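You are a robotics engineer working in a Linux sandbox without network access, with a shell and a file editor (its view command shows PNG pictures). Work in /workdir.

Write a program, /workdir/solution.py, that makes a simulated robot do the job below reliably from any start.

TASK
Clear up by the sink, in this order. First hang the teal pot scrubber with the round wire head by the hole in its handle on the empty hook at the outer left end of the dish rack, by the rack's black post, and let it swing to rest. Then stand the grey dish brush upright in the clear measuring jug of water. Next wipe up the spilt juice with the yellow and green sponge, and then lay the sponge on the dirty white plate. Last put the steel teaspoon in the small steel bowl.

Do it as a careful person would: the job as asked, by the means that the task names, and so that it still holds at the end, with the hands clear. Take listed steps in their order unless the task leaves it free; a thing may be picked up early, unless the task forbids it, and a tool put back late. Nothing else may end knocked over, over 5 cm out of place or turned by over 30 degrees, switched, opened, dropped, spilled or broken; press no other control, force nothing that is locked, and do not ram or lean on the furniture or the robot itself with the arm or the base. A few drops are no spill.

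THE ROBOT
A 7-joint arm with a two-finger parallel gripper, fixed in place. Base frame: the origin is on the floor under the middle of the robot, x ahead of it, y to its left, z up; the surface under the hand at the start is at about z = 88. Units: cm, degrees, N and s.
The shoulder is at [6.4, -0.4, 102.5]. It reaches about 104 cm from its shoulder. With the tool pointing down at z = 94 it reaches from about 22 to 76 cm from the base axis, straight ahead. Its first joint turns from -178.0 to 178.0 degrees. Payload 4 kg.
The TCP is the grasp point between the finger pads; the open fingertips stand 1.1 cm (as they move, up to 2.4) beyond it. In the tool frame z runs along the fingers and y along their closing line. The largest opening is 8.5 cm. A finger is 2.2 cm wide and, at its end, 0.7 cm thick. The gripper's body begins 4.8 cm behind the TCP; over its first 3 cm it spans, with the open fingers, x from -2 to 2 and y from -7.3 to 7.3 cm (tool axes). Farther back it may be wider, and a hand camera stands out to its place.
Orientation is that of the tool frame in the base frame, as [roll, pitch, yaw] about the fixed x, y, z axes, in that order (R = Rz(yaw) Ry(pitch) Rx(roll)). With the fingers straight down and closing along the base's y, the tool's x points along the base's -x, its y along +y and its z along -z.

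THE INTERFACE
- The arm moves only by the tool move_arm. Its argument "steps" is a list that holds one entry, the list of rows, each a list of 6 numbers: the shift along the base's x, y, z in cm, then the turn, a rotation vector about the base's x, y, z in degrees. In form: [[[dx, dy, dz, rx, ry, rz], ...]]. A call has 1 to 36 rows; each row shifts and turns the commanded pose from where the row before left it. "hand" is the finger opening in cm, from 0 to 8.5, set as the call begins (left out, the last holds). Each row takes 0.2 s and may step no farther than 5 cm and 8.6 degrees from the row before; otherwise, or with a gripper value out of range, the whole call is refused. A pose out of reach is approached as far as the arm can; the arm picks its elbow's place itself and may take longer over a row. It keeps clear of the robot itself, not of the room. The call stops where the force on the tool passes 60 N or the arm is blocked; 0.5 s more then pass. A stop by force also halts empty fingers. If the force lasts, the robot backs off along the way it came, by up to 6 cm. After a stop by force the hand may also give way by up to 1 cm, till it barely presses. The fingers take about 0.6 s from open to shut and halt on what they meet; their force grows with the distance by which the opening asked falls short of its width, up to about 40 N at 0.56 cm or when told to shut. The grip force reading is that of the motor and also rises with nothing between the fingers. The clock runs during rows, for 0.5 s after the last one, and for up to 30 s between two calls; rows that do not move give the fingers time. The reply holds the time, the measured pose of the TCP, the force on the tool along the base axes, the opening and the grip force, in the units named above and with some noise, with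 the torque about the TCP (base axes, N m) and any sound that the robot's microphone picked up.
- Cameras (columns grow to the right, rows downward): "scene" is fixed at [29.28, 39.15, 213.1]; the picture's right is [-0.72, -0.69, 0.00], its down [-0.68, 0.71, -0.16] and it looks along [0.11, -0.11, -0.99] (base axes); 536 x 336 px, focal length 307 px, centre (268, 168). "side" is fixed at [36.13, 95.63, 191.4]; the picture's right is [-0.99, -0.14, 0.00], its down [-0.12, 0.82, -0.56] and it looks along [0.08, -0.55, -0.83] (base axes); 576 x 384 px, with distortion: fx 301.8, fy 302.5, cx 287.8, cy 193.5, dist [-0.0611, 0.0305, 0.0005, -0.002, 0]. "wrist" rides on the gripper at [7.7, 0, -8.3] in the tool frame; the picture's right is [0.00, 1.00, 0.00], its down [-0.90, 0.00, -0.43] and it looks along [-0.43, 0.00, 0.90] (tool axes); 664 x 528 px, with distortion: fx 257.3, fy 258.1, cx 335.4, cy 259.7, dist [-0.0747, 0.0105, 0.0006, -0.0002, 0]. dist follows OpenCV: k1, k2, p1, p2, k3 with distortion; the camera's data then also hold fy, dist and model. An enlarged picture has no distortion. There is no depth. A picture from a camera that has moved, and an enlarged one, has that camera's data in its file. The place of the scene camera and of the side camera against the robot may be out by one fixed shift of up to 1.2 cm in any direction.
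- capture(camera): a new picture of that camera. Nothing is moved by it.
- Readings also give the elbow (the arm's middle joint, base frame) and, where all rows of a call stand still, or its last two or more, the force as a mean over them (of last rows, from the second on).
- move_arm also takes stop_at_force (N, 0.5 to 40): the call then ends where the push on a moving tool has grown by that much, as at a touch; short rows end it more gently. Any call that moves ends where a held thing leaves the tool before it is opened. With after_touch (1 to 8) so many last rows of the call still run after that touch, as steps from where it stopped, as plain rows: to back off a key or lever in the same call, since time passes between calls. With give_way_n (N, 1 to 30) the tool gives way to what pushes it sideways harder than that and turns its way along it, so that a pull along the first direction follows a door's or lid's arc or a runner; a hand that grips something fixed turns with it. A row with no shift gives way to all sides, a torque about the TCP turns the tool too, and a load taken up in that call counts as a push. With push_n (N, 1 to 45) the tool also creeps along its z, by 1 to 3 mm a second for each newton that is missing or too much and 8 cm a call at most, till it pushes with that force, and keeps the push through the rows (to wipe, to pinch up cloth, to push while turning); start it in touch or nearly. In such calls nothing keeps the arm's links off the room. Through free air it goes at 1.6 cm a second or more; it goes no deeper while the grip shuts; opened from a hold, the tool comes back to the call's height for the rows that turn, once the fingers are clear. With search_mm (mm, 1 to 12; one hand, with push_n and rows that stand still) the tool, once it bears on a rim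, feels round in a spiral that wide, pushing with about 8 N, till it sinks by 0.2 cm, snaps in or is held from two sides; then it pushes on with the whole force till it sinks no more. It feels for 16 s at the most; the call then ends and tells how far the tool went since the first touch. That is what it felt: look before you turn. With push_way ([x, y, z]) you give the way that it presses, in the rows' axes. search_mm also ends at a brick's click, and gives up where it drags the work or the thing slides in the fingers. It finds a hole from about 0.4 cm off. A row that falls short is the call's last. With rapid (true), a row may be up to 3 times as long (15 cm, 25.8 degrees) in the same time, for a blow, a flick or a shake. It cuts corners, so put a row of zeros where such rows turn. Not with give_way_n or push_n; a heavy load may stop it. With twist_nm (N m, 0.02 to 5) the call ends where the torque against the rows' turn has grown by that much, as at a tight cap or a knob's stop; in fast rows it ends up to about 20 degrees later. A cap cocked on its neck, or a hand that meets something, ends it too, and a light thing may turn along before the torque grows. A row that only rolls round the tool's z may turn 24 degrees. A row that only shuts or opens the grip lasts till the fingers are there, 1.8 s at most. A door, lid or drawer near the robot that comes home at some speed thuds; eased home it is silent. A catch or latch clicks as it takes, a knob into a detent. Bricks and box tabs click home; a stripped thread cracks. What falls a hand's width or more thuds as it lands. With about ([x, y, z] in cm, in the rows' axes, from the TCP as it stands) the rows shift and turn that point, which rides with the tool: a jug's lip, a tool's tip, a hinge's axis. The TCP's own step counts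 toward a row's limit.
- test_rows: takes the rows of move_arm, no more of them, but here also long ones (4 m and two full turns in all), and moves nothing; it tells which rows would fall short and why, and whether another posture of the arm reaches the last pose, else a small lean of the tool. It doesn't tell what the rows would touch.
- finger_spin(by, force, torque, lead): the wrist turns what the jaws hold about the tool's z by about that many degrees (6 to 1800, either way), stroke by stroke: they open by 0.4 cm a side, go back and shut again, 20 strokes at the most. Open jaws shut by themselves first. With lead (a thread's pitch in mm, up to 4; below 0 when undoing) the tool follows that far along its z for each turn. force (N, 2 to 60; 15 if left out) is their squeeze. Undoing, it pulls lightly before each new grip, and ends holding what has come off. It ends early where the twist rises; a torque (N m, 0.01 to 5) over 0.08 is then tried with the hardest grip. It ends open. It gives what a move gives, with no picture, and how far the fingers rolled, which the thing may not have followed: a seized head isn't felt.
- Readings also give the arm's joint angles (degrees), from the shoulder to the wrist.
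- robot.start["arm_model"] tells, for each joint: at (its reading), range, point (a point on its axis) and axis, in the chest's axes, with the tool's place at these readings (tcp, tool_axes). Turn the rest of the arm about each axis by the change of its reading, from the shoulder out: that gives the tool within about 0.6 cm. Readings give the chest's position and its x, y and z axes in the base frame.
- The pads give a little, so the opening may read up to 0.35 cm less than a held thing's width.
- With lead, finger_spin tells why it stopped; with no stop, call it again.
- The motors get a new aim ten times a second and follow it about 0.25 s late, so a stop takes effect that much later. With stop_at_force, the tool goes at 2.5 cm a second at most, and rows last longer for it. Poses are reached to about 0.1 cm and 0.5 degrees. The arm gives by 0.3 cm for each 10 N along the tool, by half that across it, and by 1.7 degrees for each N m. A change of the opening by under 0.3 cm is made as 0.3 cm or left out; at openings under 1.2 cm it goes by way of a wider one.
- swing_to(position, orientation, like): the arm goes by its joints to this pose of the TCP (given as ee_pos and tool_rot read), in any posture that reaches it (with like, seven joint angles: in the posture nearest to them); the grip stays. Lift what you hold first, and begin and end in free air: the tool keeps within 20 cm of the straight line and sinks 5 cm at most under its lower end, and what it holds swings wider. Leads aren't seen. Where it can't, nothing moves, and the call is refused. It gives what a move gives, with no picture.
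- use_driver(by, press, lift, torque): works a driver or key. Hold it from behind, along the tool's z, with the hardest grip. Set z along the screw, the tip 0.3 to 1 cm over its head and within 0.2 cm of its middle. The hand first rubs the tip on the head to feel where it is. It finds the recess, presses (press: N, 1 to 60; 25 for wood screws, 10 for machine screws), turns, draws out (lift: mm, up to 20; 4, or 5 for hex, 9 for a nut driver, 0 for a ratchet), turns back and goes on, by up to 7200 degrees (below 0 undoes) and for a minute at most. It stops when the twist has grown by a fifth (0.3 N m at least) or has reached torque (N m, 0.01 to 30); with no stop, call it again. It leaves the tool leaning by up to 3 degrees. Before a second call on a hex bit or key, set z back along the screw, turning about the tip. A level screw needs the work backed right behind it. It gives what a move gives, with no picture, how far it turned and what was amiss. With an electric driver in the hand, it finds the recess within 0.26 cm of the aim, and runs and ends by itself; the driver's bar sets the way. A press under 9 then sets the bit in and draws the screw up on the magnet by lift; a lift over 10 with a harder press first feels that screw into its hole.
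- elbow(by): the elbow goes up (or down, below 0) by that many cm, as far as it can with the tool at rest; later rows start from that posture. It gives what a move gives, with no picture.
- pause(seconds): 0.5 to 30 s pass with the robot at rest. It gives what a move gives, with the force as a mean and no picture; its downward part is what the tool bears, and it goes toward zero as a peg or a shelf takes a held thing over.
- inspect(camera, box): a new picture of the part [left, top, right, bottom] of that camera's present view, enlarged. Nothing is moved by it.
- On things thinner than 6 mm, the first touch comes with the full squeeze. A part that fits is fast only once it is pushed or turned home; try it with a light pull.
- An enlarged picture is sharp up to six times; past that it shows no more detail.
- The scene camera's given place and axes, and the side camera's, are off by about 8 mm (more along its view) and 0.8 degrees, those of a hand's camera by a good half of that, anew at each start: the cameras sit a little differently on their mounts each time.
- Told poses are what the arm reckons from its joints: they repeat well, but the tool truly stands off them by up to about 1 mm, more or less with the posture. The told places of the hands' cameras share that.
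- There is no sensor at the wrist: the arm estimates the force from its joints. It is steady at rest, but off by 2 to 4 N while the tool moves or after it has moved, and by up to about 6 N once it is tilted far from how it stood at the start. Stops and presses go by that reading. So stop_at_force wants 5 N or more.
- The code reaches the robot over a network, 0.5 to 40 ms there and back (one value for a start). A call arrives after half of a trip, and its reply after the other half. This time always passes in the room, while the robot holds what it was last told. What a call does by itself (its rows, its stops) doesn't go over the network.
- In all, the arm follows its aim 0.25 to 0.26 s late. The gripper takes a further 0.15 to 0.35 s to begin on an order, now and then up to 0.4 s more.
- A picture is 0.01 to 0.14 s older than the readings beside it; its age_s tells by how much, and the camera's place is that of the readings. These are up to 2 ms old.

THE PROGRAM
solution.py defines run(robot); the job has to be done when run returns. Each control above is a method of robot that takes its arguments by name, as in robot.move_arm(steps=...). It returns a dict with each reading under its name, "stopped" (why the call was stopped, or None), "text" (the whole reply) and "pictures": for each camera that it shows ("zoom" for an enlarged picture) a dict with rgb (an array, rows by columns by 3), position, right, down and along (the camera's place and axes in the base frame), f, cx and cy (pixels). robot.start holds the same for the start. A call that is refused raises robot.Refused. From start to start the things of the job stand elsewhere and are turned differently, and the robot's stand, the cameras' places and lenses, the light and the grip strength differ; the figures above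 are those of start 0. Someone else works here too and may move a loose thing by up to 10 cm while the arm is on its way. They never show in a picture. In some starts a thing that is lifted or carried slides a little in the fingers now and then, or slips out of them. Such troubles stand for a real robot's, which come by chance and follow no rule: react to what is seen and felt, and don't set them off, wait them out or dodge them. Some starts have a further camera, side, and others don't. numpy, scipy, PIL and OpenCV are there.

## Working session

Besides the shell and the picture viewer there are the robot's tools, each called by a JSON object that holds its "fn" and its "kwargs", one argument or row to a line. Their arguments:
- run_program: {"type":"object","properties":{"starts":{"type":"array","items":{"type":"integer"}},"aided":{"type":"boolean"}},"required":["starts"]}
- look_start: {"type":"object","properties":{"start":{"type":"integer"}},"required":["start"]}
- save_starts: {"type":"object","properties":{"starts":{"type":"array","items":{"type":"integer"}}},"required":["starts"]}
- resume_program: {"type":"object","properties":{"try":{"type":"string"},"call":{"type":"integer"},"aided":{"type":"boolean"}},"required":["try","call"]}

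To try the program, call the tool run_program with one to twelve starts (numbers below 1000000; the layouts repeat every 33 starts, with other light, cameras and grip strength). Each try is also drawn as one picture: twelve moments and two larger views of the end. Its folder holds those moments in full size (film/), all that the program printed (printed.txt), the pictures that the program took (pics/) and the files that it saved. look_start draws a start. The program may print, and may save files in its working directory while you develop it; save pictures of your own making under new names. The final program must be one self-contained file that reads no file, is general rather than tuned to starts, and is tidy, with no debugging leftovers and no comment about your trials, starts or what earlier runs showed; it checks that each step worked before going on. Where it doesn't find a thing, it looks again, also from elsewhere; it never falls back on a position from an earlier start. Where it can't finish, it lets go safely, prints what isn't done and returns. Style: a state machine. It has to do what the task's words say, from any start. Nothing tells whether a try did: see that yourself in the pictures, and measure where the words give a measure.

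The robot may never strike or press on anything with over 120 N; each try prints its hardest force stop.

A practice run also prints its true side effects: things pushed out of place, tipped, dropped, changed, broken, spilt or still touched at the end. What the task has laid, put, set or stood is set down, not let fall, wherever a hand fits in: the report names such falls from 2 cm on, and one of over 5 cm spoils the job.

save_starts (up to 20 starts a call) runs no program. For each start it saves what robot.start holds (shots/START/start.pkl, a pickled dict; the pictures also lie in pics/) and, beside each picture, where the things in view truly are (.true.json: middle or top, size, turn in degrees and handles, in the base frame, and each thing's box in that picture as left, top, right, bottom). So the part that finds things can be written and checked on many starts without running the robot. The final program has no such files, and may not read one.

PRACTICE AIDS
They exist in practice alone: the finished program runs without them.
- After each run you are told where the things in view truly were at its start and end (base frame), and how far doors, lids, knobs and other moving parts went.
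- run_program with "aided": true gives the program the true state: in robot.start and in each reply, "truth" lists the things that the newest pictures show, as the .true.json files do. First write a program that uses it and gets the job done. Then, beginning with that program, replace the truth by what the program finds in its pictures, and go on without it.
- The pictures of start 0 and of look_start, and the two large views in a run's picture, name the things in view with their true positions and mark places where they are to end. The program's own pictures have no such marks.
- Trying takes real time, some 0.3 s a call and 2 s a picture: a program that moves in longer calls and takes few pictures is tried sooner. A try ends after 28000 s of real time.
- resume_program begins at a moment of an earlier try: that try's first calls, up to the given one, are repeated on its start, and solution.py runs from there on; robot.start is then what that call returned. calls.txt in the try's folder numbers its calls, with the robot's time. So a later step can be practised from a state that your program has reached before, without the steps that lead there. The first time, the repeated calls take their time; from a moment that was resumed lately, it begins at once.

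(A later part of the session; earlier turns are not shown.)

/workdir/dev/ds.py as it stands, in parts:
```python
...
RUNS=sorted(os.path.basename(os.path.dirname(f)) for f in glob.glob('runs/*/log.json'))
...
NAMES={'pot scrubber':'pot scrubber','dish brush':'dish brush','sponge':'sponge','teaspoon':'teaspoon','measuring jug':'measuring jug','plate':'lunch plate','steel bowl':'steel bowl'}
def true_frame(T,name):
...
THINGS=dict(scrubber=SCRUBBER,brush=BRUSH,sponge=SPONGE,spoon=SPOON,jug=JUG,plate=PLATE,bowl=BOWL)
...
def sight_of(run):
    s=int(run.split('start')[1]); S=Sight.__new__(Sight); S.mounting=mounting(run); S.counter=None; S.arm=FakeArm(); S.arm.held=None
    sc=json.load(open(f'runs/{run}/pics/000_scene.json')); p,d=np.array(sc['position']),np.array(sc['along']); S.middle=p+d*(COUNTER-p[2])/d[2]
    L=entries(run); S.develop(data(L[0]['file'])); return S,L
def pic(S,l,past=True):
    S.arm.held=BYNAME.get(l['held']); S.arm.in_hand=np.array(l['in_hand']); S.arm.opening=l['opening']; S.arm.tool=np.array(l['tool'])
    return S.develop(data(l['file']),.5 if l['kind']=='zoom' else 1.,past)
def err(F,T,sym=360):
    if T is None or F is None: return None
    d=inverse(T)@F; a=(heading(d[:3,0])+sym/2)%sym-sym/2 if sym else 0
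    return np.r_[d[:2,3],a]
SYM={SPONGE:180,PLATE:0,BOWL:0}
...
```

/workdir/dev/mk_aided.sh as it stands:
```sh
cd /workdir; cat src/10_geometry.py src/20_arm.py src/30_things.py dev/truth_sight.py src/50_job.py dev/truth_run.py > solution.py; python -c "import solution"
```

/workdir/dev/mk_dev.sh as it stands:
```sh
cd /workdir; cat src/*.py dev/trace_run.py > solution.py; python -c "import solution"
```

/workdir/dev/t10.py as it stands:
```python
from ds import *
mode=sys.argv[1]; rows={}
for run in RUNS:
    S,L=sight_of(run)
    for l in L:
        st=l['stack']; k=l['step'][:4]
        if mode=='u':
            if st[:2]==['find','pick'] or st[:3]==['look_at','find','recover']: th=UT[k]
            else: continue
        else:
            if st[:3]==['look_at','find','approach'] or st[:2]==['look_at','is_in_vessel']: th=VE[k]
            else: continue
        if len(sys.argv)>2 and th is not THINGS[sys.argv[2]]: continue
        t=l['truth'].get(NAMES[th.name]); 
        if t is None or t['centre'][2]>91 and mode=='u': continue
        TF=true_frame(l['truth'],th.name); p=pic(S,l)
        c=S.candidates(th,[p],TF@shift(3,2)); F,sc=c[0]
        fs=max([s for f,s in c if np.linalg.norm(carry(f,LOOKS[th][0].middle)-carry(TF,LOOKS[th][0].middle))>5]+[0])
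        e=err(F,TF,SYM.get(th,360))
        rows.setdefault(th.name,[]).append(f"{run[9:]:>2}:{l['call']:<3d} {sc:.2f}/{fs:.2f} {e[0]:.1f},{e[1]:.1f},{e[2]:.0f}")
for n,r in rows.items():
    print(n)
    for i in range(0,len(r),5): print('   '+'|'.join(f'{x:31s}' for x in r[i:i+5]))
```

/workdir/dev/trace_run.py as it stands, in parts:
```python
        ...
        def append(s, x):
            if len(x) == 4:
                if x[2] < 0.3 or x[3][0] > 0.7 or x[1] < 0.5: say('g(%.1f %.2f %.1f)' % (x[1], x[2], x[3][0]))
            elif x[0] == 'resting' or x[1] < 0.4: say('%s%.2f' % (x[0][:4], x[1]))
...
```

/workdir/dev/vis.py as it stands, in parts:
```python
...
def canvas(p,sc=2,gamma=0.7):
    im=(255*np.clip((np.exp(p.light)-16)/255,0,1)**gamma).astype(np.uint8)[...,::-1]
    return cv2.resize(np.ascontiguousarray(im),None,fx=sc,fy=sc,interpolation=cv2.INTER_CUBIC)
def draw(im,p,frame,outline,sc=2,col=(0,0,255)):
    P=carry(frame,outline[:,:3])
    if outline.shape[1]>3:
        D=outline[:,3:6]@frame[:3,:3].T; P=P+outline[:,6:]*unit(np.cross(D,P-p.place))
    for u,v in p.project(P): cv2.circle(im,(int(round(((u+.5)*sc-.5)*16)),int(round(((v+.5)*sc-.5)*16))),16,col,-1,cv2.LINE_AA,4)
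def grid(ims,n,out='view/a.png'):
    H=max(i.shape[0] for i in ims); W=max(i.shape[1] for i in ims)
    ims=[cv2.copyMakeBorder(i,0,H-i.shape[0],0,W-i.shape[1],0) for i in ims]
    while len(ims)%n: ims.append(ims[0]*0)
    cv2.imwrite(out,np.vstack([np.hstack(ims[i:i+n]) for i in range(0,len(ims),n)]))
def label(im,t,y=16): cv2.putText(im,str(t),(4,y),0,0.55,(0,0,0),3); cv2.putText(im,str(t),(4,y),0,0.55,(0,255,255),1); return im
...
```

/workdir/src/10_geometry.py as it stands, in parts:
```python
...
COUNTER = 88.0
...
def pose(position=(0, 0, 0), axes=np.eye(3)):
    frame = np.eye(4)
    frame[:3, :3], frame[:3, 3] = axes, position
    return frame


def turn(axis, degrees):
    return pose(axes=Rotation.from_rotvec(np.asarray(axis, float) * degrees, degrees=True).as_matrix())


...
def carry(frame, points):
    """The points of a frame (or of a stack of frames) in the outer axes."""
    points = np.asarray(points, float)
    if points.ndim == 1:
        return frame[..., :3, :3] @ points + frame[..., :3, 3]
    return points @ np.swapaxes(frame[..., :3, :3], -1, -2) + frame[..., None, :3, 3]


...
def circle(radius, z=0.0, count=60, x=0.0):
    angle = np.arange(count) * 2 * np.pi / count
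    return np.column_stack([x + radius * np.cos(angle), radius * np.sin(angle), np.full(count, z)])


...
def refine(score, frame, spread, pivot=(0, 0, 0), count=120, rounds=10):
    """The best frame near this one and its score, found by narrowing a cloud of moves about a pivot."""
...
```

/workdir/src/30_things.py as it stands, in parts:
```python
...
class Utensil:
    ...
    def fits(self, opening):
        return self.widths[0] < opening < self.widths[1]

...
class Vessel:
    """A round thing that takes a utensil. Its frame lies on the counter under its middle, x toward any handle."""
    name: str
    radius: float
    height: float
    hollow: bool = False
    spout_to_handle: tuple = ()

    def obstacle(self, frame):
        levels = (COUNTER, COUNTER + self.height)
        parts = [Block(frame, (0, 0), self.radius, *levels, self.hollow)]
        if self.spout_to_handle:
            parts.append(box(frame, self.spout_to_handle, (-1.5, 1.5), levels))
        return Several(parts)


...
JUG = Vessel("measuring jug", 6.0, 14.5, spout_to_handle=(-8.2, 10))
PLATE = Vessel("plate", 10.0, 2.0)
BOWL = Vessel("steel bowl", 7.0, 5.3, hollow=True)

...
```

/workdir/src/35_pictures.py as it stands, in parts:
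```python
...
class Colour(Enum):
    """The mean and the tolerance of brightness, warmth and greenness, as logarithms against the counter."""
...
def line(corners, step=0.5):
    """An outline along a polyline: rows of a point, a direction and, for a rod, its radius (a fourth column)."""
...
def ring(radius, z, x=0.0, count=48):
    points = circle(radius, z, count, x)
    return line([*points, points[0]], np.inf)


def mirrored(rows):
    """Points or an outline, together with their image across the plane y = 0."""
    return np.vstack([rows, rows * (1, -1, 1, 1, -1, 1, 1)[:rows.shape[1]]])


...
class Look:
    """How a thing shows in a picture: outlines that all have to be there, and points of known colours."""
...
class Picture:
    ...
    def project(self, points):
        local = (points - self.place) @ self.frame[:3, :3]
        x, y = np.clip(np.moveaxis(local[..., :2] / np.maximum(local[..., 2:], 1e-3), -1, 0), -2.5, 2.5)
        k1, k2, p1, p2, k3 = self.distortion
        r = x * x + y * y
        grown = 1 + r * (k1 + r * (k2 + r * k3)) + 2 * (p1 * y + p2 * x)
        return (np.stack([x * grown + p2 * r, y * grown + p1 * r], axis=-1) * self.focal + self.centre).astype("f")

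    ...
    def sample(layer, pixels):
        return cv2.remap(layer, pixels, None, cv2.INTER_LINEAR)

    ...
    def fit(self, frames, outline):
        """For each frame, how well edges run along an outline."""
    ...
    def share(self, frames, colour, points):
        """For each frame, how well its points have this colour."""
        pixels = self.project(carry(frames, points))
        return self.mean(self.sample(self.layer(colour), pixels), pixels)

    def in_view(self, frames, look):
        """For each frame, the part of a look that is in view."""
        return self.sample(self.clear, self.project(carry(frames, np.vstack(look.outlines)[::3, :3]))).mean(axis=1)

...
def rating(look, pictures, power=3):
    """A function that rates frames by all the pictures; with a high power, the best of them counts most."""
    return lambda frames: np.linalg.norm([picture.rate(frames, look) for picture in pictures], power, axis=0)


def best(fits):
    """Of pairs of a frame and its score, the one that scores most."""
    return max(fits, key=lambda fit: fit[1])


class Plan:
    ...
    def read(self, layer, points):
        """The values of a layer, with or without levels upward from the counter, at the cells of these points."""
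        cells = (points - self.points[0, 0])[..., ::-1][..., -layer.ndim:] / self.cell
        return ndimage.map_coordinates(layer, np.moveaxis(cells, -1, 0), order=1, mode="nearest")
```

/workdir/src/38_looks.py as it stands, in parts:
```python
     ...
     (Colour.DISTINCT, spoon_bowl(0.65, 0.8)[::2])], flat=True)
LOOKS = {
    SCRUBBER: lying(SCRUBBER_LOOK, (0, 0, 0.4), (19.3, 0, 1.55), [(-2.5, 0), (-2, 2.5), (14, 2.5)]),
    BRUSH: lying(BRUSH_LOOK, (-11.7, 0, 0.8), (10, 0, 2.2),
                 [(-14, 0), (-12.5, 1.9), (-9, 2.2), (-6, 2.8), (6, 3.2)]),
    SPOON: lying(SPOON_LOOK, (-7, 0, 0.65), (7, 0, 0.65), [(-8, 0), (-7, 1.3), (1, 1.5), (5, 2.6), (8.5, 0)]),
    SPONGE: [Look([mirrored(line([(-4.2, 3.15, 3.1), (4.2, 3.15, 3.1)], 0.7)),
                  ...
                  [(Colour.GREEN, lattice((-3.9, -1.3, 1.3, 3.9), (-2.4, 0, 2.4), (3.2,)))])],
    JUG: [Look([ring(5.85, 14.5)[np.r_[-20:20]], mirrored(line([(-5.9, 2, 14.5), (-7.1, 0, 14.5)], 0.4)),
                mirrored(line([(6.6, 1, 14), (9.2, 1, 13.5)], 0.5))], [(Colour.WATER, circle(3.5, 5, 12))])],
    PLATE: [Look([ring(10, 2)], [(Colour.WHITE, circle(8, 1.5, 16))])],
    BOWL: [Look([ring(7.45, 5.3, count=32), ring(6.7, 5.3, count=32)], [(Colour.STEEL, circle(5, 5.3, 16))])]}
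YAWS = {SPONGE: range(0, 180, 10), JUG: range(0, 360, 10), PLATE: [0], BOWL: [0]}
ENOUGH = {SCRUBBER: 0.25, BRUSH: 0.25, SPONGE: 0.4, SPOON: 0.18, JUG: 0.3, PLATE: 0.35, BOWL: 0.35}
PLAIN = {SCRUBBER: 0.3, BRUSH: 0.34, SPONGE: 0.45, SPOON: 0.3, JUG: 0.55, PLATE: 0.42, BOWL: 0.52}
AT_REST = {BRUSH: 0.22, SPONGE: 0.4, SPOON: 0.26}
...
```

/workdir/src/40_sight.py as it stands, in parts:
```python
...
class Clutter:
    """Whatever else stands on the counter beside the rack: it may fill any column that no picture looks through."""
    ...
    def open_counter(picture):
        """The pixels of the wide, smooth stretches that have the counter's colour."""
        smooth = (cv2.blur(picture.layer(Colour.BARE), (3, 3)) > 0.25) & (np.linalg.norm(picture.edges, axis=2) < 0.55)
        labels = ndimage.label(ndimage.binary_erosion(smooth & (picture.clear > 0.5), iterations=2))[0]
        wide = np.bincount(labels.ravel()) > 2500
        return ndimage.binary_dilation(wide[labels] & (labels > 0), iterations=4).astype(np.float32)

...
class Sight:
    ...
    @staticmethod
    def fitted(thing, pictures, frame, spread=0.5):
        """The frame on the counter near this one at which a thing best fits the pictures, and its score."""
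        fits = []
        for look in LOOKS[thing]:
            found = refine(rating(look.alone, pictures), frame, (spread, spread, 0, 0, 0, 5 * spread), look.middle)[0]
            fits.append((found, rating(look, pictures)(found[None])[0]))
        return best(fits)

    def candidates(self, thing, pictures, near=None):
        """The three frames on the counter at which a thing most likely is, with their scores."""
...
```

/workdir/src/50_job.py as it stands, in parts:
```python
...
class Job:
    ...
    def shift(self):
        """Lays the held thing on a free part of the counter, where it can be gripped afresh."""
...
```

View /workdir/view/a.png

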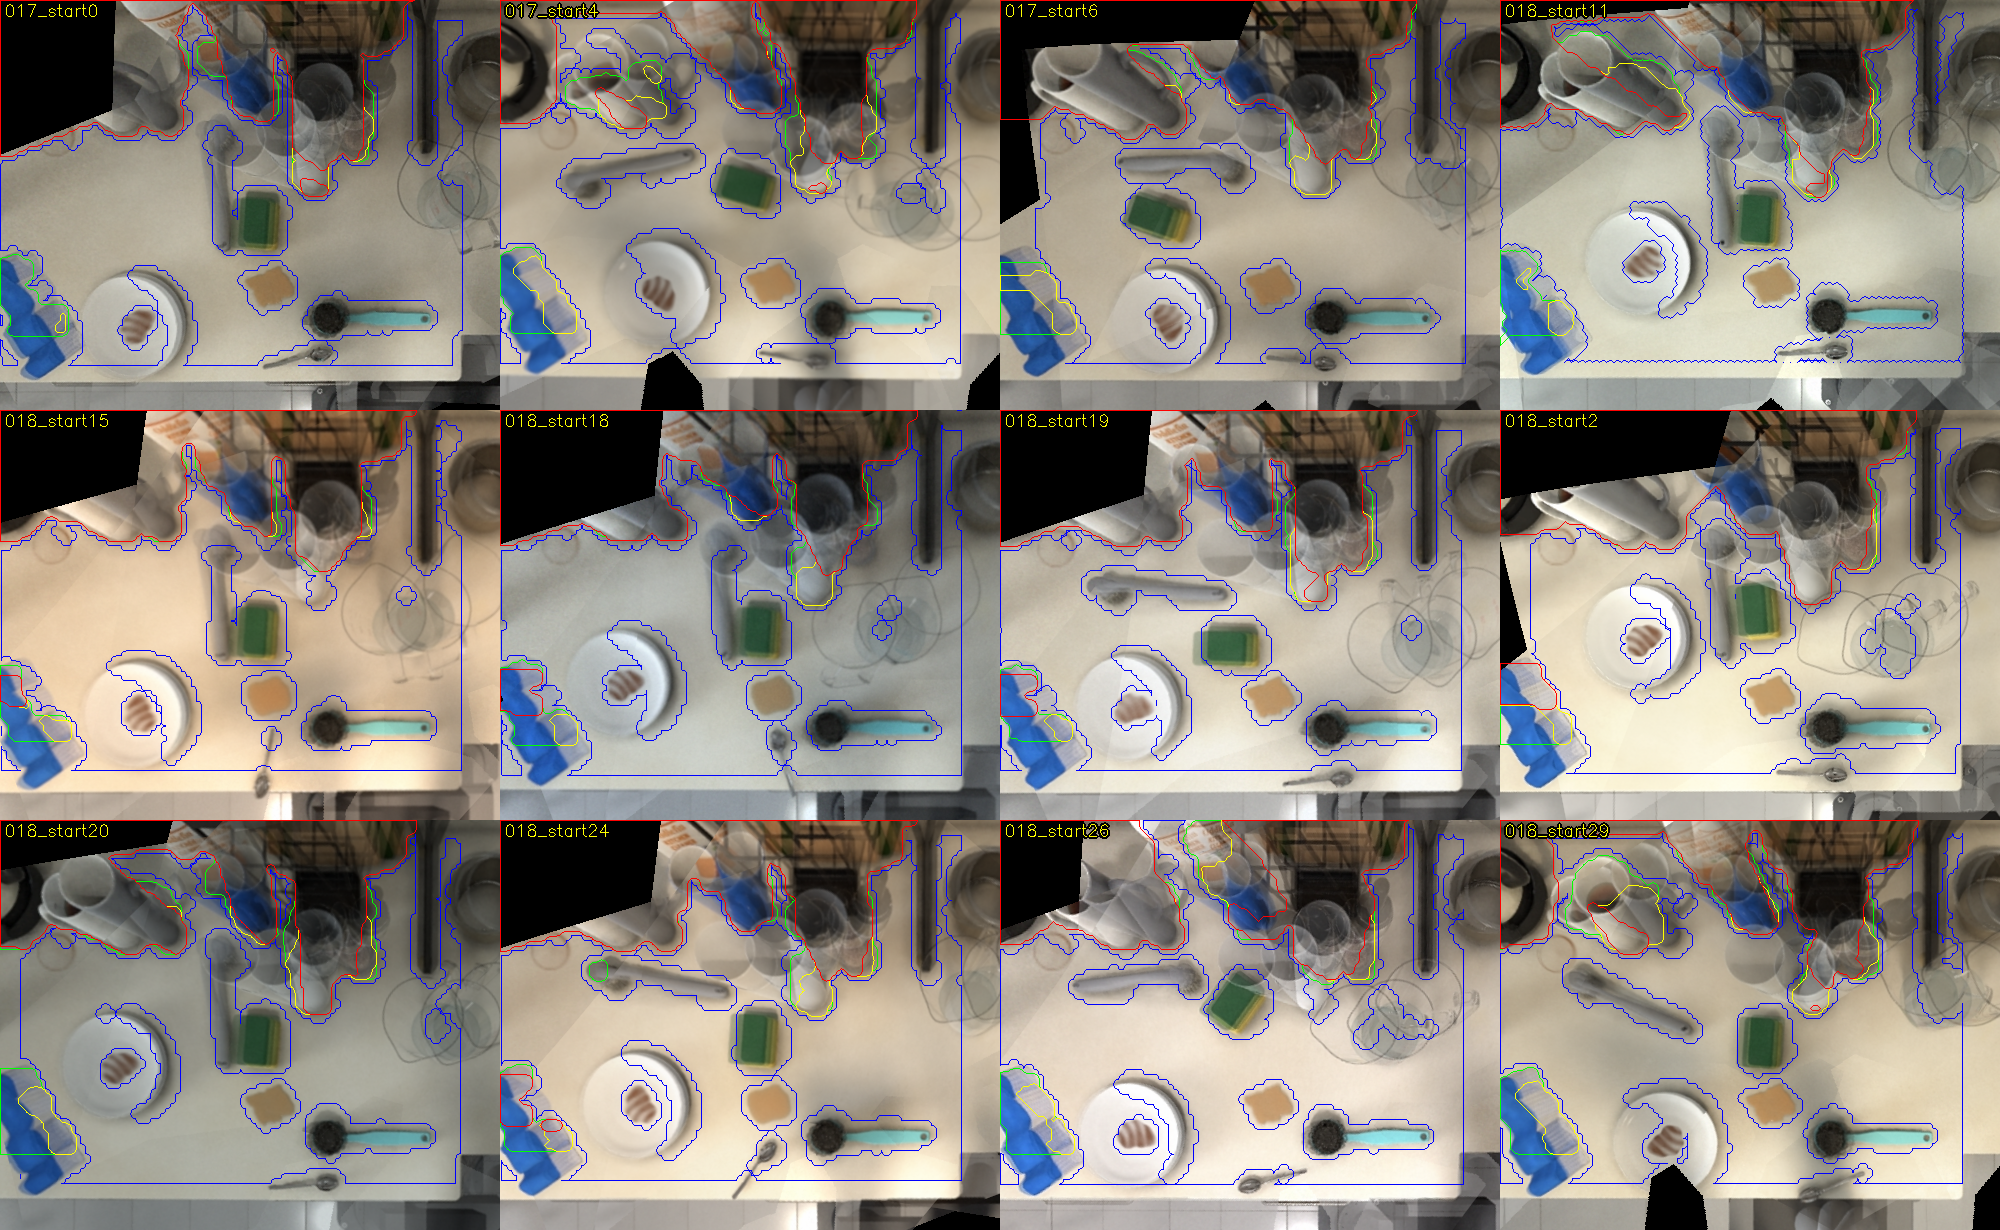

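```bash
cd /workdir/dev; cat > t16.py <<'EOF'
from ds import *
ims=[]
for s in sys.argv[1:]:
    run=[r for r in RUNS if r.endswith('start'+s)][-1]; S,L=sight_of(run); rk=true_frame(L[5]['known'],'rack')
    for l in L[:3]:
        p=pic(S,l); m=Clutter.open_counter(p); im=canvas(p,2,.8); cs=cv2.findContours(cv2.resize(m,None,fx=2,fy=2).astype(np.uint8),cv2.RETR_LIST,cv2.CHAIN_APPROX_NONE)[0]; cv2.drawContours(im,cs,-1,(0,0,255),1)
        u,v=(2*p.project(carry(rk,(-5.5,22.4,6)))).astype(int); R=140; ims.append(label(cv2.copyMakeBorder(im,R,R,R,R,0)[v:v+2*R,u:u+2*R].copy(),s))
grid(ims,6)
EOF
python t16.py 15 26 29 4
```

```text
(no output)
```

View /workdir/view/a.png

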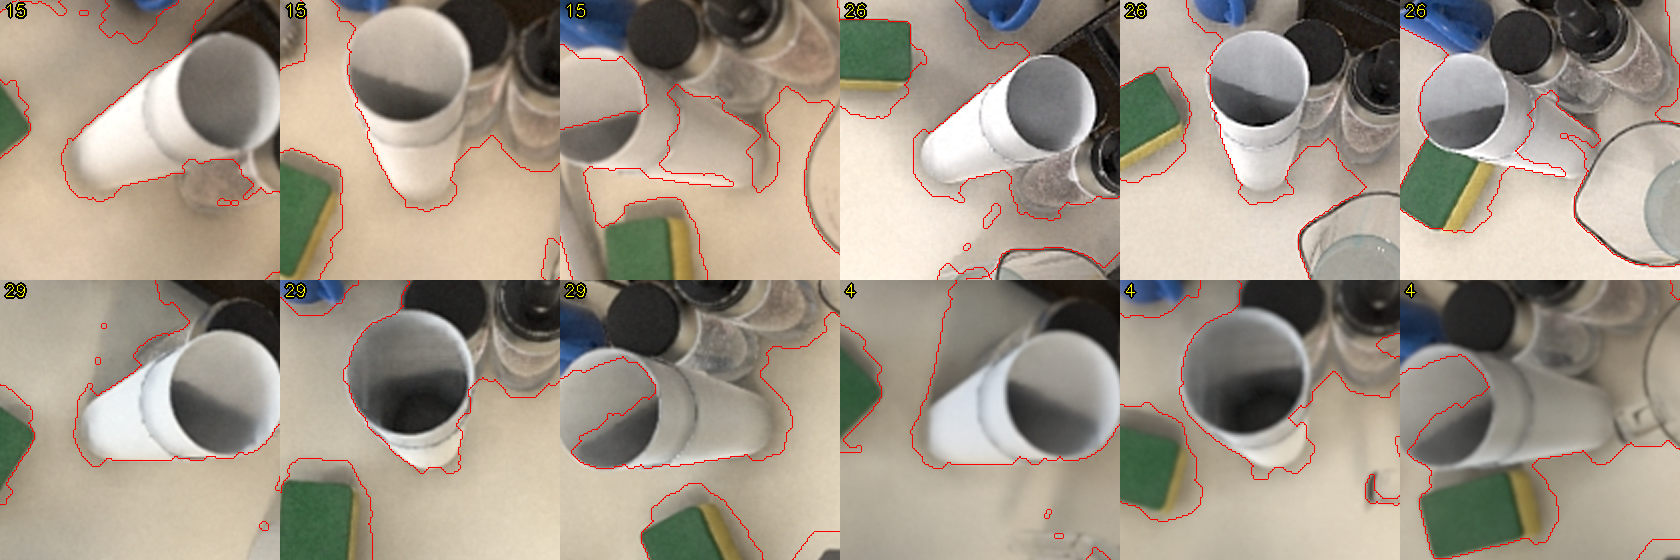

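```bash
cd /workdir/dev; cat > t19.py <<'EOF'
from ds import *
B=Vessel('beaker',4.3,16.5)
for run in RUNS[:6]:
    S,L=sight_of(run); P=[pic(S,l) for l in L[:3]]; t=L[5]['known']['plastic beaker']; F=shift(*t['centre'][:2],COUNTER)
    r=[(rad,*refine(rating(Look([ring(rad,16.5,count=32)]),P,1),F,(.5,.5,1,0,0,0),count=300)) for rad in np.arange(3.5,4.8,.15)]
    rad,G,sc=max(r,key=lambda x:x[2]); print(run,t.get('size'),round(rad,2),(G-F)[:3,3],round(sc,2))
    print([np.percentile(p.sample(p.tone,p.project(carry(G,circle(2.8,16.5)))[None])[0],[10,50,90],axis=0).T.round(2).tolist() for p in P[:1]])
EOF
python t19.py
```

```text
017_start0 [8.2, 8.2, 12.5] 3.95 [-0.18  0.1  -0.33] 2.12
[[[-0.89, -0.5, -0.06], [-0.19, -0.15, -0.12], [-0.03, -0.02, -0.0]]]
017_start4 [8.2, 8.2, 12.5] 4.1 [ 0.53 -0.42 -0.8 ] 2.33
[[[-1.01, -0.08, 0.15], [-0.2, -0.15, -0.1], [-0.02, -0.01, -0.0]]]
017_start6 [8.2, 8.2, 12.5] 3.95 [ 0.05 -0.15 -0.4 ] 2.06
[[[-1.08, -0.63, -0.17], [-0.17, -0.13, -0.11], [-0.03, -0.02, -0.01]]]
018_start11 [8.2, 8.2, 12.5] 4.1 [ 0.44 -0.41 -0.56] 1.84
[[[-1.13, -0.63, -0.24], [-0.2, -0.16, -0.13], [-0.03, -0.02, -0.0]]]
018_start15 [8.2, 8.2, 12.5] 4.1 [ 0.26  0.32 -0.64] 2.16
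[[[-0.73, -0.55, -0.04], [-0.2, -0.14, -0.11], [-0.02, -0.02, -0.01]]]
018_start18 [8.2, 8.2, 12.5] 3.95 [ 0.16 -0.28 -0.48] 2.03
[[[-0.94, -0.56, -0.0], [-0.21, -0.18, -0.15], [-0.04, -0.02, -0.01]]]
```

```bash
cd /workdir; python - <<'EOF'
exec(open('/dev/stdin').read()) if 0 else None
open('dev/ed.py','w').write('''def sub(p,pairs):
    p='/workdir/src/'+p; s=open(p).read()
    for a,b in pairs:
        assert s.count(a)==1,(p,a,s.count(a))
        s=s.replace(a,b)
    open(p,'w').write(s)
def cut(p,a,b,new):
    p='/workdir/src/'+p; s=open(p).read(); i=s.index(a); j=s.index(b,i) if b else len(s)
    open(p,'w').write(s[:i]+new+s[j:])
''')
EOF
cd dev; python - <<'EOF'
from ed import *
sub('30_things.py',[('BOWL = Vessel(','BEAKER = Vessel("beaker", 4.1, 16.2)\nBOWL = Vessel('),
('"""A round thing that takes a utensil.','"""A round thing that stands on the counter.')])
sub('38_looks.py',[('    BOWL: [Look([','    BEAKER: [Look([ring(4, 16, count=32)], [(Colour.GREY, circle(2.8, 16, 12))])],\n    BOWL: [Look(['),
('PLATE: [0], BOWL: [0]}','PLATE: [0], BEAKER: [0], BOWL: [0]}'),('PLATE: 0.42,','PLATE: 0.42, BEAKER: 0.5,')])
EOF
cat > t5.py <<'EOF'
from ds import *
NAMES['beaker']='plastic beaker'
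ths=[dict(THINGS,beaker=BEAKER)[n] for n in sys.argv[1:]]; SYM[BEAKER]=0
for th in ths:
    out=[]
    for run in RUNS:
        S,L=sight_of(run); P=[pic(S,l) for l in L[:3]]; T={**L[5]['known'],**L[2]['known']}; TF=true_frame(T,th.name)
        if TF is None: continue
        c=S.candidates(th,P); m=LOOKS[th][0].middle; d=[np.linalg.norm(carry(f,m)-carry(TF,m)) for f,s in c]
        ts=max([s for (f,s),x in zip(c,d) if x<2]+[0]); fs=max([s for (f,s),x in zip(c,d) if x>5]+[0]); e=err(c[0][0],TF,SYM.get(th,360))
        out.append(f'{run[9:]}:{ts:.2f}/{fs:.2f}'+(f'({e[0]:.1f},{e[1]:.1f},{e[2]:.0f})' if np.hypot(*e[:2])>.7 or abs(e[2])>5 else ''))
    print(th.name,' '.join(out))
EOF
python t5.py beaker brush jug & python t5.py spoon bowl plate scrubber; wait
```

```text
beaker 0:0.89/0.25 4:0.82/0.26 6:0.84/0.35 11:0.74/0.32 15:0.86/0.28 18:0.79/0.32 19:0.89/0.27 2:0.90/0.28 20:0.82/0.26 24:0.71/0.29 26:0.69/0.25 29:0.74/0.28 31:0.69/0.28 7:0.84/0.41 9:0.73/0.39
dish brush 0:0.41/0.00 4:0.65/0.00(-0.6,-0.9,-1) 6:0.53/0.00 11:0.38/0.00 15:0.41/0.00 18:0.34/0.00 19:0.58/0.00 2:0.39/0.22 20:0.43/0.00 24:0.49/0.00 26:0.50/0.00(-0.9,0.3,-1) 29:0.58/0.00 31:0.46/0.00 7:0.55/0.00 9:0.38/0.26
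measuring jug 0:0.00/0.16(-1.3,0.9,96) 4:0.80/0.00 6:0.00/0.26(-0.4,0.1,152) 11:0.59/0.00 15:0.49/0.00(-1.1,-0.8,168) 18:0.55/0.00(-0.2,-0.2,-11) 19:0.68/0.00 2:0.54/0.00(-0.0,0.3,82) 20:0.75/0.00 24:0.61/0.00 26:0.54/0.00 29:0.54/0.00(-0.2,0.6,106) 31:0.46/0.24(0.1,0.6,55) 7:0.54/0.00(-0.4,0.3,119) 9:0.74/0.00
teaspoon 0:0.39/0.18 4:0.29/0.23 6:0.37/0.18 11:0.32/0.16 15:0.48/0.19 18:0.24/0.21 19:0.33/0.24 2:0.35/0.16 20:0.45/0.23 24:0.49/0.23 26:0.50/0.18 29:0.00/0.17(19.3,-42.8,135) 31:0.42/0.18 7:0.41/0.25 9:0.53/0.18
steel bowl 0:0.69/0.29 4:0.84/0.40(0.7,0.2,0) 6:0.84/0.26 11:0.67/0.24(0.2,0.7,0) 15:0.76/0.33 18:0.65/0.32 19:0.77/0.39 2:0.84/0.25 20:0.86/0.30 24:0.79/0.29 26:0.68/0.37 29:0.74/0.33 31:0.69/0.00(-0.5,-0.7,0) 7:0.81/0.00 9:0.74/0.39
plate 0:0.87/0.00 4:0.57/0.00 6:0.75/0.23 11:0.65/0.00(-0.8,-0.3,0) 15:0.74/0.24 18:0.65/0.00 19:0.81/0.00 2:0.75/0.29 20:0.85/0.00 24:0.73/0.00 26:0.79/0.00 29:0.63/0.00 31:0.67/0.00 7:0.80/0.00 9:0.73/0.30
pot scrubber 0:0.56/0.00 4:0.49/0.00 6:0.65/0.00 11:0.62/0.24 15:0.68/0.00 18:0.65/0.00 19:0.58/0.18 2:0.65/0.00 20:0.71/0.22 24:0.59/0.15 26:0.61/0.17 29:0.54/0.00 31:0.66/0.00 7:0.68/0.00 9:0.79/0.00
```

```bash
cd /workdir/dev; cat > t20.py <<'EOF'
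from ds import *
ims=[]
for a in sys.argv[1:]:
    s,c=a.split(':'); run=[r for r in RUNS if r.endswith('start'+s)][-1]; S,L=sight_of(run); l=L[int(c)] if int(c)<3 else [l for l in L if l['call']==int(c)][0]
    p=pic(S,l); TF=true_frame({**L[-1]['known'],**l['known']},JUG.name); k=LOOKS[JUG][0]
    F,sc=refine(rating(k,[p]),TF,(.3,.3,0,0,0,2),k.middle)
    px=p.project(carry(F,np.vstack(k.outlines)[:,:3])); m=(px.max(0)+px.min(0))/2; R=150; z=2*R/np.ptp(px,axis=0).max()/1.5; im=canvas(p,z,.9)
    for o in k.outlines: draw(im,p,F,o,z)
    u,v=(m*z).astype(int)
    im=cv2.copyMakeBorder(im,R,R,R,R,0)[max(v,0):v+2*R,max(u,0):u+2*R].copy()
    label(im,f'{a} {sc:.2f} v{p.in_view(F[None],k)[0]:.2f}'); label(im,str(np.r_[[p.fit(F[None],o)[0] for o in k.outlines],[p.share(F[None],*c)[0] for c in k.colours]]),36); ims.append(im)
grid(ims,6)
EOF
python t20.py 0:1 0:2 6:1 6:2 15:1 15:2 2:1 2:2 29:1 29:2 7:1 7:2 31:1 31:2 18:86 9:83 11:92 26:226
```

```text
(no output)
```

View /workdir/view/a.png

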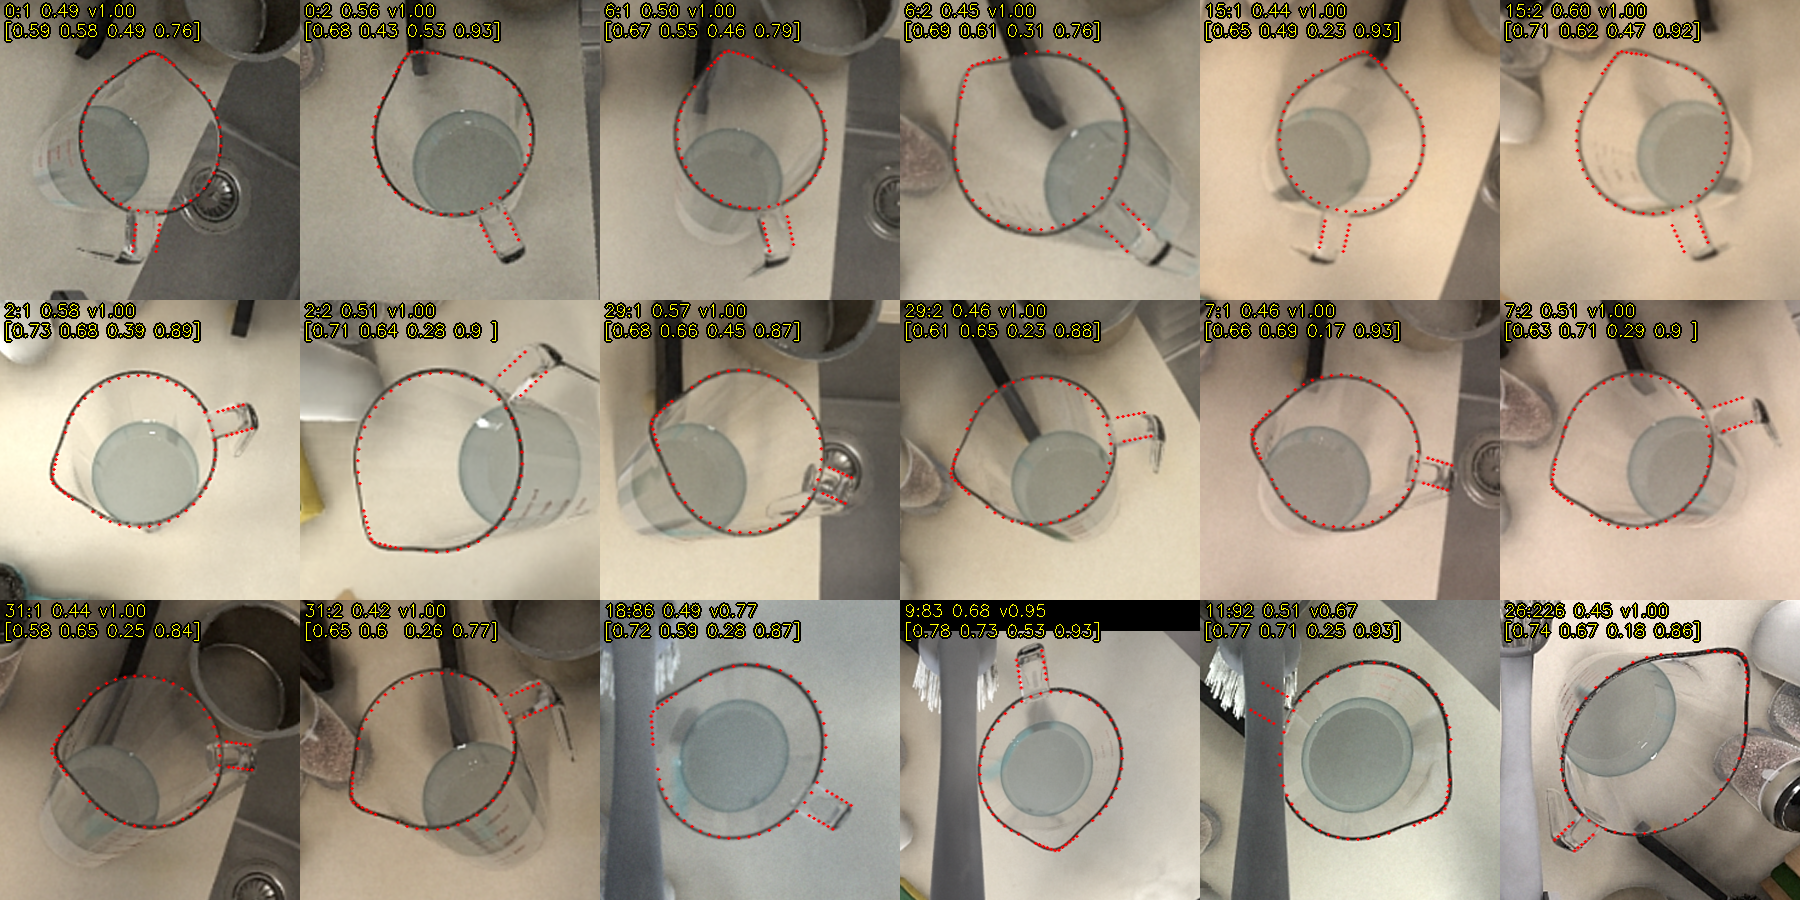

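```bash
cd /workdir/dev; python - <<'EOF'
from ed import *
cut('38_looks.py','    JUG: [Look(','    PLATE: [Look','''    JUG: [Look([ring(5.85, 14.5)], [WATER], odds=0.6),
          Look([ring(5.85, 14.5)[np.r_[-20:20]], mirrored(np.vstack([
              line([(-5.6, 2.3, 14.5), (-7.1, 0.2, 14.5)], 0.3), line([(6.6, 1, 14), (9.2, 1, 13.5)], 0.6)]))], [WATER])],
''')
sub('38_looks.py',[('JUG: range(0, 360, 10)','JUG: [0]'),('LOOKS = {','WATER = (Colour.WATER, circle(3.5, 5, 12))\nLOOKS = {')])
cut('40_sight.py','        fits = []\n        for look in LOOKS','        return best(fits)','''        fits, middle = [], LOOKS[thing][0].middle
        turned = np.array([frame @ pose(middle) @ turn(Z, yaw) @ pose(-middle) for yaw in range(0, 360, 6)])
        for look in LOOKS[thing]:
            score = rating(look.alone, pictures)
            found = refine(score, turned[np.argmax(score(turned))], (0.5, 0.5, 0, 0, 0, 2.5), middle)[0]
            fits.append((found, rating(look, pictures)(found[None])[0]))
''')
sub('40_sight.py',[('def fitted(thing, pictures, frame, spread=0.5)','def fitted(thing, pictures, frame)')])
EOF
(python t5.py jug brush; python t10.py u brush) & python t10.py v jug; wait
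```

```text
measuring jug
    0:101 0.57/0.26 -0.4,-0.2,-1  | 4:136 0.70/0.33 -0.2,0.2,3    | 6:124 0.56/0.27 -0.3,-0.2,0   |11:92  0.80/0.00 -0.0,-0.1,1   |11:119 0.60/0.00 0.1,0.1,-0    
   15:87  0.65/0.00 0.0,-0.0,0    |15:108 0.65/0.24 -0.5,-0.1,-1  |18:86  0.53/0.20 0.1,-0.1,-12  |18:104 0.57/0.24 0.1,0.3,2     |19:84  0.67/0.26 -0.3,0.1,-0   
   19:112 0.60/0.17 -0.1,0.2,-1   | 2:85  0.71/0.00 -0.2,0.1,-1   | 2:106 0.61/0.20 -0.1,-0.2,-0  |20:164 0.80/0.00 -0.2,0.0,1    |20:183 0.56/0.27 -0.2,-0.2,1   
   24:105 0.70/0.45 -0.0,-0.1,1   |24:130 0.51/0.39 -0.3,0.3,-3   |26:226 0.59/0.24 0.0,-0.3,-3   |26:248 0.51/0.18 -0.3,-0.0,1   |29:100 0.59/0.16 0.2,-0.1,5    
   29:125 0.59/0.26 0.0,0.3,-1    |31:97  0.69/0.00 -0.4,0.1,1    |31:117 0.63/0.20 -0.2,0.1,1    |31:122 0.67/0.32 -0.6,-0.1,1   | 7:88  0.72/0.00 -0.2,-0.0,1   
    7:110 0.62/0.26 -0.2,-0.1,1   | 9:83  0.72/0.00 -0.1,-0.1,1   | 9:102 0.62/0.22 0.0,-0.2,-1   
measuring jug 0:0.75/0.27 4:0.93/0.35 6:0.73/0.26 11:0.74/0.29 15:0.84/0.34 18:0.84/0.34 19:0.87/0.30 2:0.84/0.26 20:0.85/0.27 24:0.69/0.29 26:0.74/0.30 29:0.79/0.32 31:0.68/0.34 7:0.83/0.29 9:0.90/0.32
dish brush 0:0.41/0.00 4:0.65/0.00(-0.6,-0.9,-1) 6:0.53/0.00 11:0.38/0.00 15:0.41/0.00 18:0.34/0.00 19:0.58/0.00 2:0.39/0.22 20:0.43/0.00 24:0.49/0.00 26:0.50/0.00(-0.9,0.3,-1) 29:0.58/0.00 31:0.46/0.00 7:0.55/0.00 9:0.38/0.26
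dish brush
    0:71  0.34/0.23 -0.0,0.0,-0   | 4:75  0.45/0.00 -0.1,-0.6,1   | 4:93  0.38/0.00 -0.1,-0.3,-0  | 4:106 0.45/0.00 0.5,-0.5,1    | 6:70  0.41/0.00 -0.1,-0.0,1   
    6:95  0.49/0.27 -0.2,-0.0,-1  |11:80  0.34/0.25 0.6,-0.2,-1   |15:73  0.34/0.25 -0.1,0.0,-0   |18:75  0.30/0.20 -0.2,-0.1,-0  |19:71  0.48/0.00 -0.2,-0.0,1   
    2:73  0.36/0.24 0.6,-0.1,-1   |20:153 0.35/0.28 0.7,-0.2,-1   |24:90  0.43/0.27 0.7,-0.4,1    |26:191 0.39/0.00 -0.6,-0.4,-2  |26:208 0.26/0.00 -0.4,-0.7,-5  
   26:216 0.36/0.00 -3.7,0.3,177  |29:86  0.41/0.00 0.6,-0.5,1    |31:72  0.38/0.22 -0.2,0.1,0    |31:81  0.42/0.00 -0.3,0.2,1    |31:85  0.35/0.00 0.2,-0.3,2    
    7:77  0.51/0.00 -0.2,-0.1,-0  | 9:72  0.32/0.25 -0.1,-0.1,-0  
```

```bash
cd /workdir; sed -i 's/JUG: 0.3, PLATE: 0.35/JUG: 0.42, PLATE: 0.35/; s/BRUSH: 0.34, SPONGE: 0.45/BRUSH: 0.3, SPONGE: 0.45/' src/38_looks.py; sh dev/mk_dev.sh
```

```text
(no output)
```

{"fn": "run_program", "kwargs": {
  "starts": [0,1,3],
  "aided": true
}}

```text
start 0: the program ran to its end; ended at 363 s after 213 calls; force stops 0; side effects: none; picture: runs/023_start0/film.png
truly, at the start (base frame, cm): pot scrubber middle [36.5, 17.9, 89.4], turned 0.0 degrees; can opener hook top [86.0, 8.0, 116.7], turned -90.0 degrees; dish brush middle [62.5, 47.2, 90.0], turned 1.0 degrees; sponge middle [55.0, 39.5, 89.6]; lunch plate middle [35.2, 64.2, 89.0], turned -67.0 degrees; teaspoon middle [28.4, 32.8, 88.7], turned -78.0 degrees; steel bowl middle [81.5, -5.0, 90.7], turned -90.0 degrees; plastic beaker middle [64.5, 29.6, 97.7], turned -90.0 degrees
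truly, at the end (base frame, cm): pot scrubber middle [85.6, 8.0, 105.3], turned 92.0 degrees; can opener hook top [86.0, 8.0, 116.7], turned -90.0 degrees; dish brush middle [55.4, 3.4, 99.1], turned -16.0 degrees; sponge middle [34.9, 64.4, 90.2]; lunch plate middle [35.2, 64.2, 89.0], turned -67.0 degrees; teaspoon middle [79.4, -2.3, 91.8], turned -104.0 degrees; steel bowl middle [79.8, -4.9, 90.7], turned -88.0 degrees; measuring jug middle [56.9, 1.7, 95.2], turned -157.0 degrees; rice bowl middle [79.6, -1.9, 128.1], turned -66.0 degrees; patterned bowl middle [79.6, -5.9, 127.3], turned 94.0 degrees; marbled dish middle [80.3, -11.8, 128.6], turned 96.0 degrees; salt spoon middle [72.1, 20.7, 97.6], turned -115.0 degrees
truly, parts that move: cutlery drawer slides from 0 (shut) to 420 (open) mm: 0 at the start, 0 to 0 on the way, 0 at the end; utensil drawer slides from 0 (shut) to 420 (open) mm: 0 at the start, 0 to 0 on the way, 0 at the end; tap spout turns from 0 (shut) to 35 (open) degrees: 0 at the start, 0 to 0 on the way, 0 at the end; spray bottle trigger turns from 0 (shut) to 20 (open) degrees: -0 at the start, -0 to -0 on the way, -0 at the end; tea drawer slides from 0 (shut) to 420 (open) mm: 0 at the start, 0 to 0 on the way, 0 at the end
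SURVEY@0 FIND_HOOK@10 PICK@19 HANG@32 STOPPED(the held thing left the tool; the commanded pose is now the )
hang: the pot scrubber slipped out of the fingers
RECOVER@33 PICK@38 pot 0.32 slid(1.1,6) SHIFT@49 PICK@56 slid(0.3,6) HANG@67 CHECK@84 PICK@90 STAND@103 CHECK@118 rest0.32 PICK@122
pick: the fingers missed the sponge
RECOVER@130 PICK@136 WIPE@146 CHECK@153 LAY@156 CHECK@165 rest0.84 PICK@167 g(1.0 0.26 0.5) PUT@178 STOPPED(the held thing left the tool; the commanded pose is now the )
put: the teaspoon slipped out of the fingers
RECOVER@180 teaspoon!0.4,-7 PICK@184 PUT@197 CHECK@208 rest0.42 PARK@210 clock 363 cpu 40

start 1: the program ran to its end; ended at 281 s after 161 calls; force stops 0; side effects: none; picture: runs/023_start1/film.png
truly, at the start (base frame, cm): pot scrubber middle [36.5, 17.9, 89.4], turned 0.0 degrees; can opener hook top [86.0, 8.0, 116.7], turned -90.0 degrees; dish brush middle [65.8, 51.4, 90.0], turned 89.0 degrees; sponge middle [54.3, 47.6, 89.6]; lunch plate middle [34.1, 60.3, 89.0], turned 87.0 degrees; teaspoon middle [27.3, 31.0, 88.7], turned 79.0 degrees; steel bowl middle [81.5, -5.0, 90.7], turned -90.0 degrees; measuring jug middle [55.3, -1.2, 95.2], turned 78.0 degrees; rice bowl middle [79.6, -1.9, 128.1], turned -66.0 degrees
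truly, at the end (base frame, cm): pot scrubber middle [85.7, 8.0, 105.3], turned 88.0 degrees; can opener hook top [86.0, 8.0, 116.7], turned -90.0 degrees; dish brush middle [52.5, -1.4, 99.3], turned -15.0 degrees; sponge middle [33.7, 60.6, 90.2]; lunch plate middle [34.1, 60.3, 89.0], turned 87.0 degrees; teaspoon middle [80.4, -7.3, 91.7], turned 109.0 degrees; steel bowl middle [80.2, -5.2, 90.7], turned -91.0 degrees; measuring jug middle [55.3, -1.2, 95.2], turned 78.0 degrees; patterned bowl middle [79.6, -5.9, 127.3], turned 94.0 degrees; rice bowl middle [79.6, -1.9, 128.1], turned -66.0 degrees; marbled dish middle [80.3, -11.8, 128.6], turned 96.0 degrees; ribbed glass middle [84.4, -20.0, 130.3], turned -90.0 degrees; tap spout middle [79.2, -29.5, 114.0], turned to 0.0 degrees (shut 0.0, open 35.0)
truly, parts that move: tap spout turns from 0 (shut) to 35 (open) degrees: 0 at the start, 0 to 0 on the way, 0 at the end; cutlery drawer slides from 0 (shut) to 420 (open) mm: 0 at the start, 0 to 0 on the way, 0 at the end; utensil drawer slides from 0 (shut) to 420 (open) mm: 0 at the start, 0 to 0 on the way, 0 at the end; spray bottle trigger turns from 0 (shut) to 20 (open) degrees: -0 at the start, -0 to -0 on the way, -0 at the end; tap lever turns from 0 (shut) to 48 (open) degrees: 0 at the start, 0 to 0 on the way, 0 at the end; tea drawer slides from 0 (shut) to 420 (open) mm: 0 at the start, 0 to 0 on the way, 0 at the end
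SURVEY@0 FIND_HOOK@10 PICK@19 HANG@32 CHECK@47 PICK@55 slid(0.6,7) SHIFT@69 PICK@76 STAND@87 CHECK@103 rest0.29 PICK@109 WIPE@119 CHECK@125 LAY@127 CHECK@135 rest0.90 PICK@137 PUT@147 g(0.7 0.38 1.4) CHECK@157 rest0.43 PARK@159 clock 281 cpu 27

start 3: the program ran to its end; ended at 438 s after 233 calls; force stops 0; side effects: none; picture: runs/023_start3/film.png
truly, at the start (base frame, cm): pot scrubber middle [36.5, 12.9, 89.4], turned 0.0 degrees; can opener hook top [86.0, 3.0, 116.7], turned -90.0 degrees; dish brush middle [62.5, 42.2, 90.0], turned 1.0 degrees; sponge middle [60.4, 52.5, 89.6]; lunch plate middle [36.0, 57.5, 89.0], turned 10.0 degrees; teaspoon middle [29.2, 32.6, 88.7], turned 53.0 degrees; steel bowl middle [81.6, -10.0, 90.7], turned -90.0 degrees
truly, at the end (base frame, cm): pot scrubber middle [85.7, 3.0, 105.3], turned 92.0 degrees; can opener hook top [86.0, 3.0, 116.7], turned -90.0 degrees; dish brush middle [57.0, -3.8, 99.1], turned -3.0 degrees; sponge middle [35.6, 57.3, 90.2]; lunch plate middle [36.0, 57.5, 89.0], turned 10.0 degrees; teaspoon middle [80.2, -8.0, 91.7], turned -111.0 degrees; steel bowl middle [79.9, -9.7, 90.7], turned -87.0 degrees; measuring jug middle [59.9, -2.5, 95.2], turned 96.0 degrees; rice bowl middle [79.6, -6.8, 128.1], turned -66.0 degrees; patterned bowl middle [79.6, -10.9, 127.3], turned 94.0 degrees; marbled dish middle [80.3, -16.8, 128.6], turned 96.0 degrees; salt spoon middle [72.1, 15.7, 97.6], turned -115.0 degrees
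truly, parts that move: cutlery drawer slides from 0 (shut) to 420 (open) mm: 0 at the start, 0 to 0 on the way, 0 at the end; utensil drawer slides from 0 (shut) to 420 (open) mm: 0 at the start, 0 to 0 on the way, 0 at the end; spray bottle trigger turns from 0 (shut) to 20 (open) degrees: -0 at the start, -0 to -0 on the way, -0 at the end; tap spout turns from 0 (shut) to 35 (open) degrees: 0 at the start, 0 to 0 on the way, 0 at the end; tea drawer slides from 0 (shut) to 420 (open) mm: 0 at the start, 0 to 0 on the way, 0 at the end; kettle switch turns from 0 (shut) to 14 (open) degrees: 0 at the start, 0 to 0 on the way, 0 at the end; tap lever turns from 0 (shut) to 48 (open) degrees: 0 at the start, 0 to 0 on the way, 0 at the end; left plate cupboard door turns from 0 (shut) to 90 (open) degrees: 0 at the start, 0 to 0 on the way, -0 at the end
SURVEY@0 FIND_HOOK@9 PICK@18 HANG@32 CHECK@48 PICK@54 slid(0.9,2) STAND@68 CHECK@84 rest0.37 PICK@87 WIPE@97 CHECK@105 LAY@108 CHECK@116 rest0.88 PICK@119 g(1.0 0.27 0.1) PUT@128 g(0.7 0.35 2.1)
put: the steel bowl is no longer where it was
RECOVER@136 PUT@143 g(0.6 0.37 2.0)
put: the steel bowl is no longer where it was
RECOVER@151 PUT@159 g(0.7 0.33 1.8)
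put: the steel bowl is no longer where it was
RECOVER@167 SHIFT@172 PICK@180 g(1.0 0.25 0.6) PUT@190 g(0.7 0.42 1.8)
put: the steel bowl is no longer where it was
RECOVER@199 PUT@211 CHECK@226 rest0.35 PARK@231 clock 438 cpu 50
```

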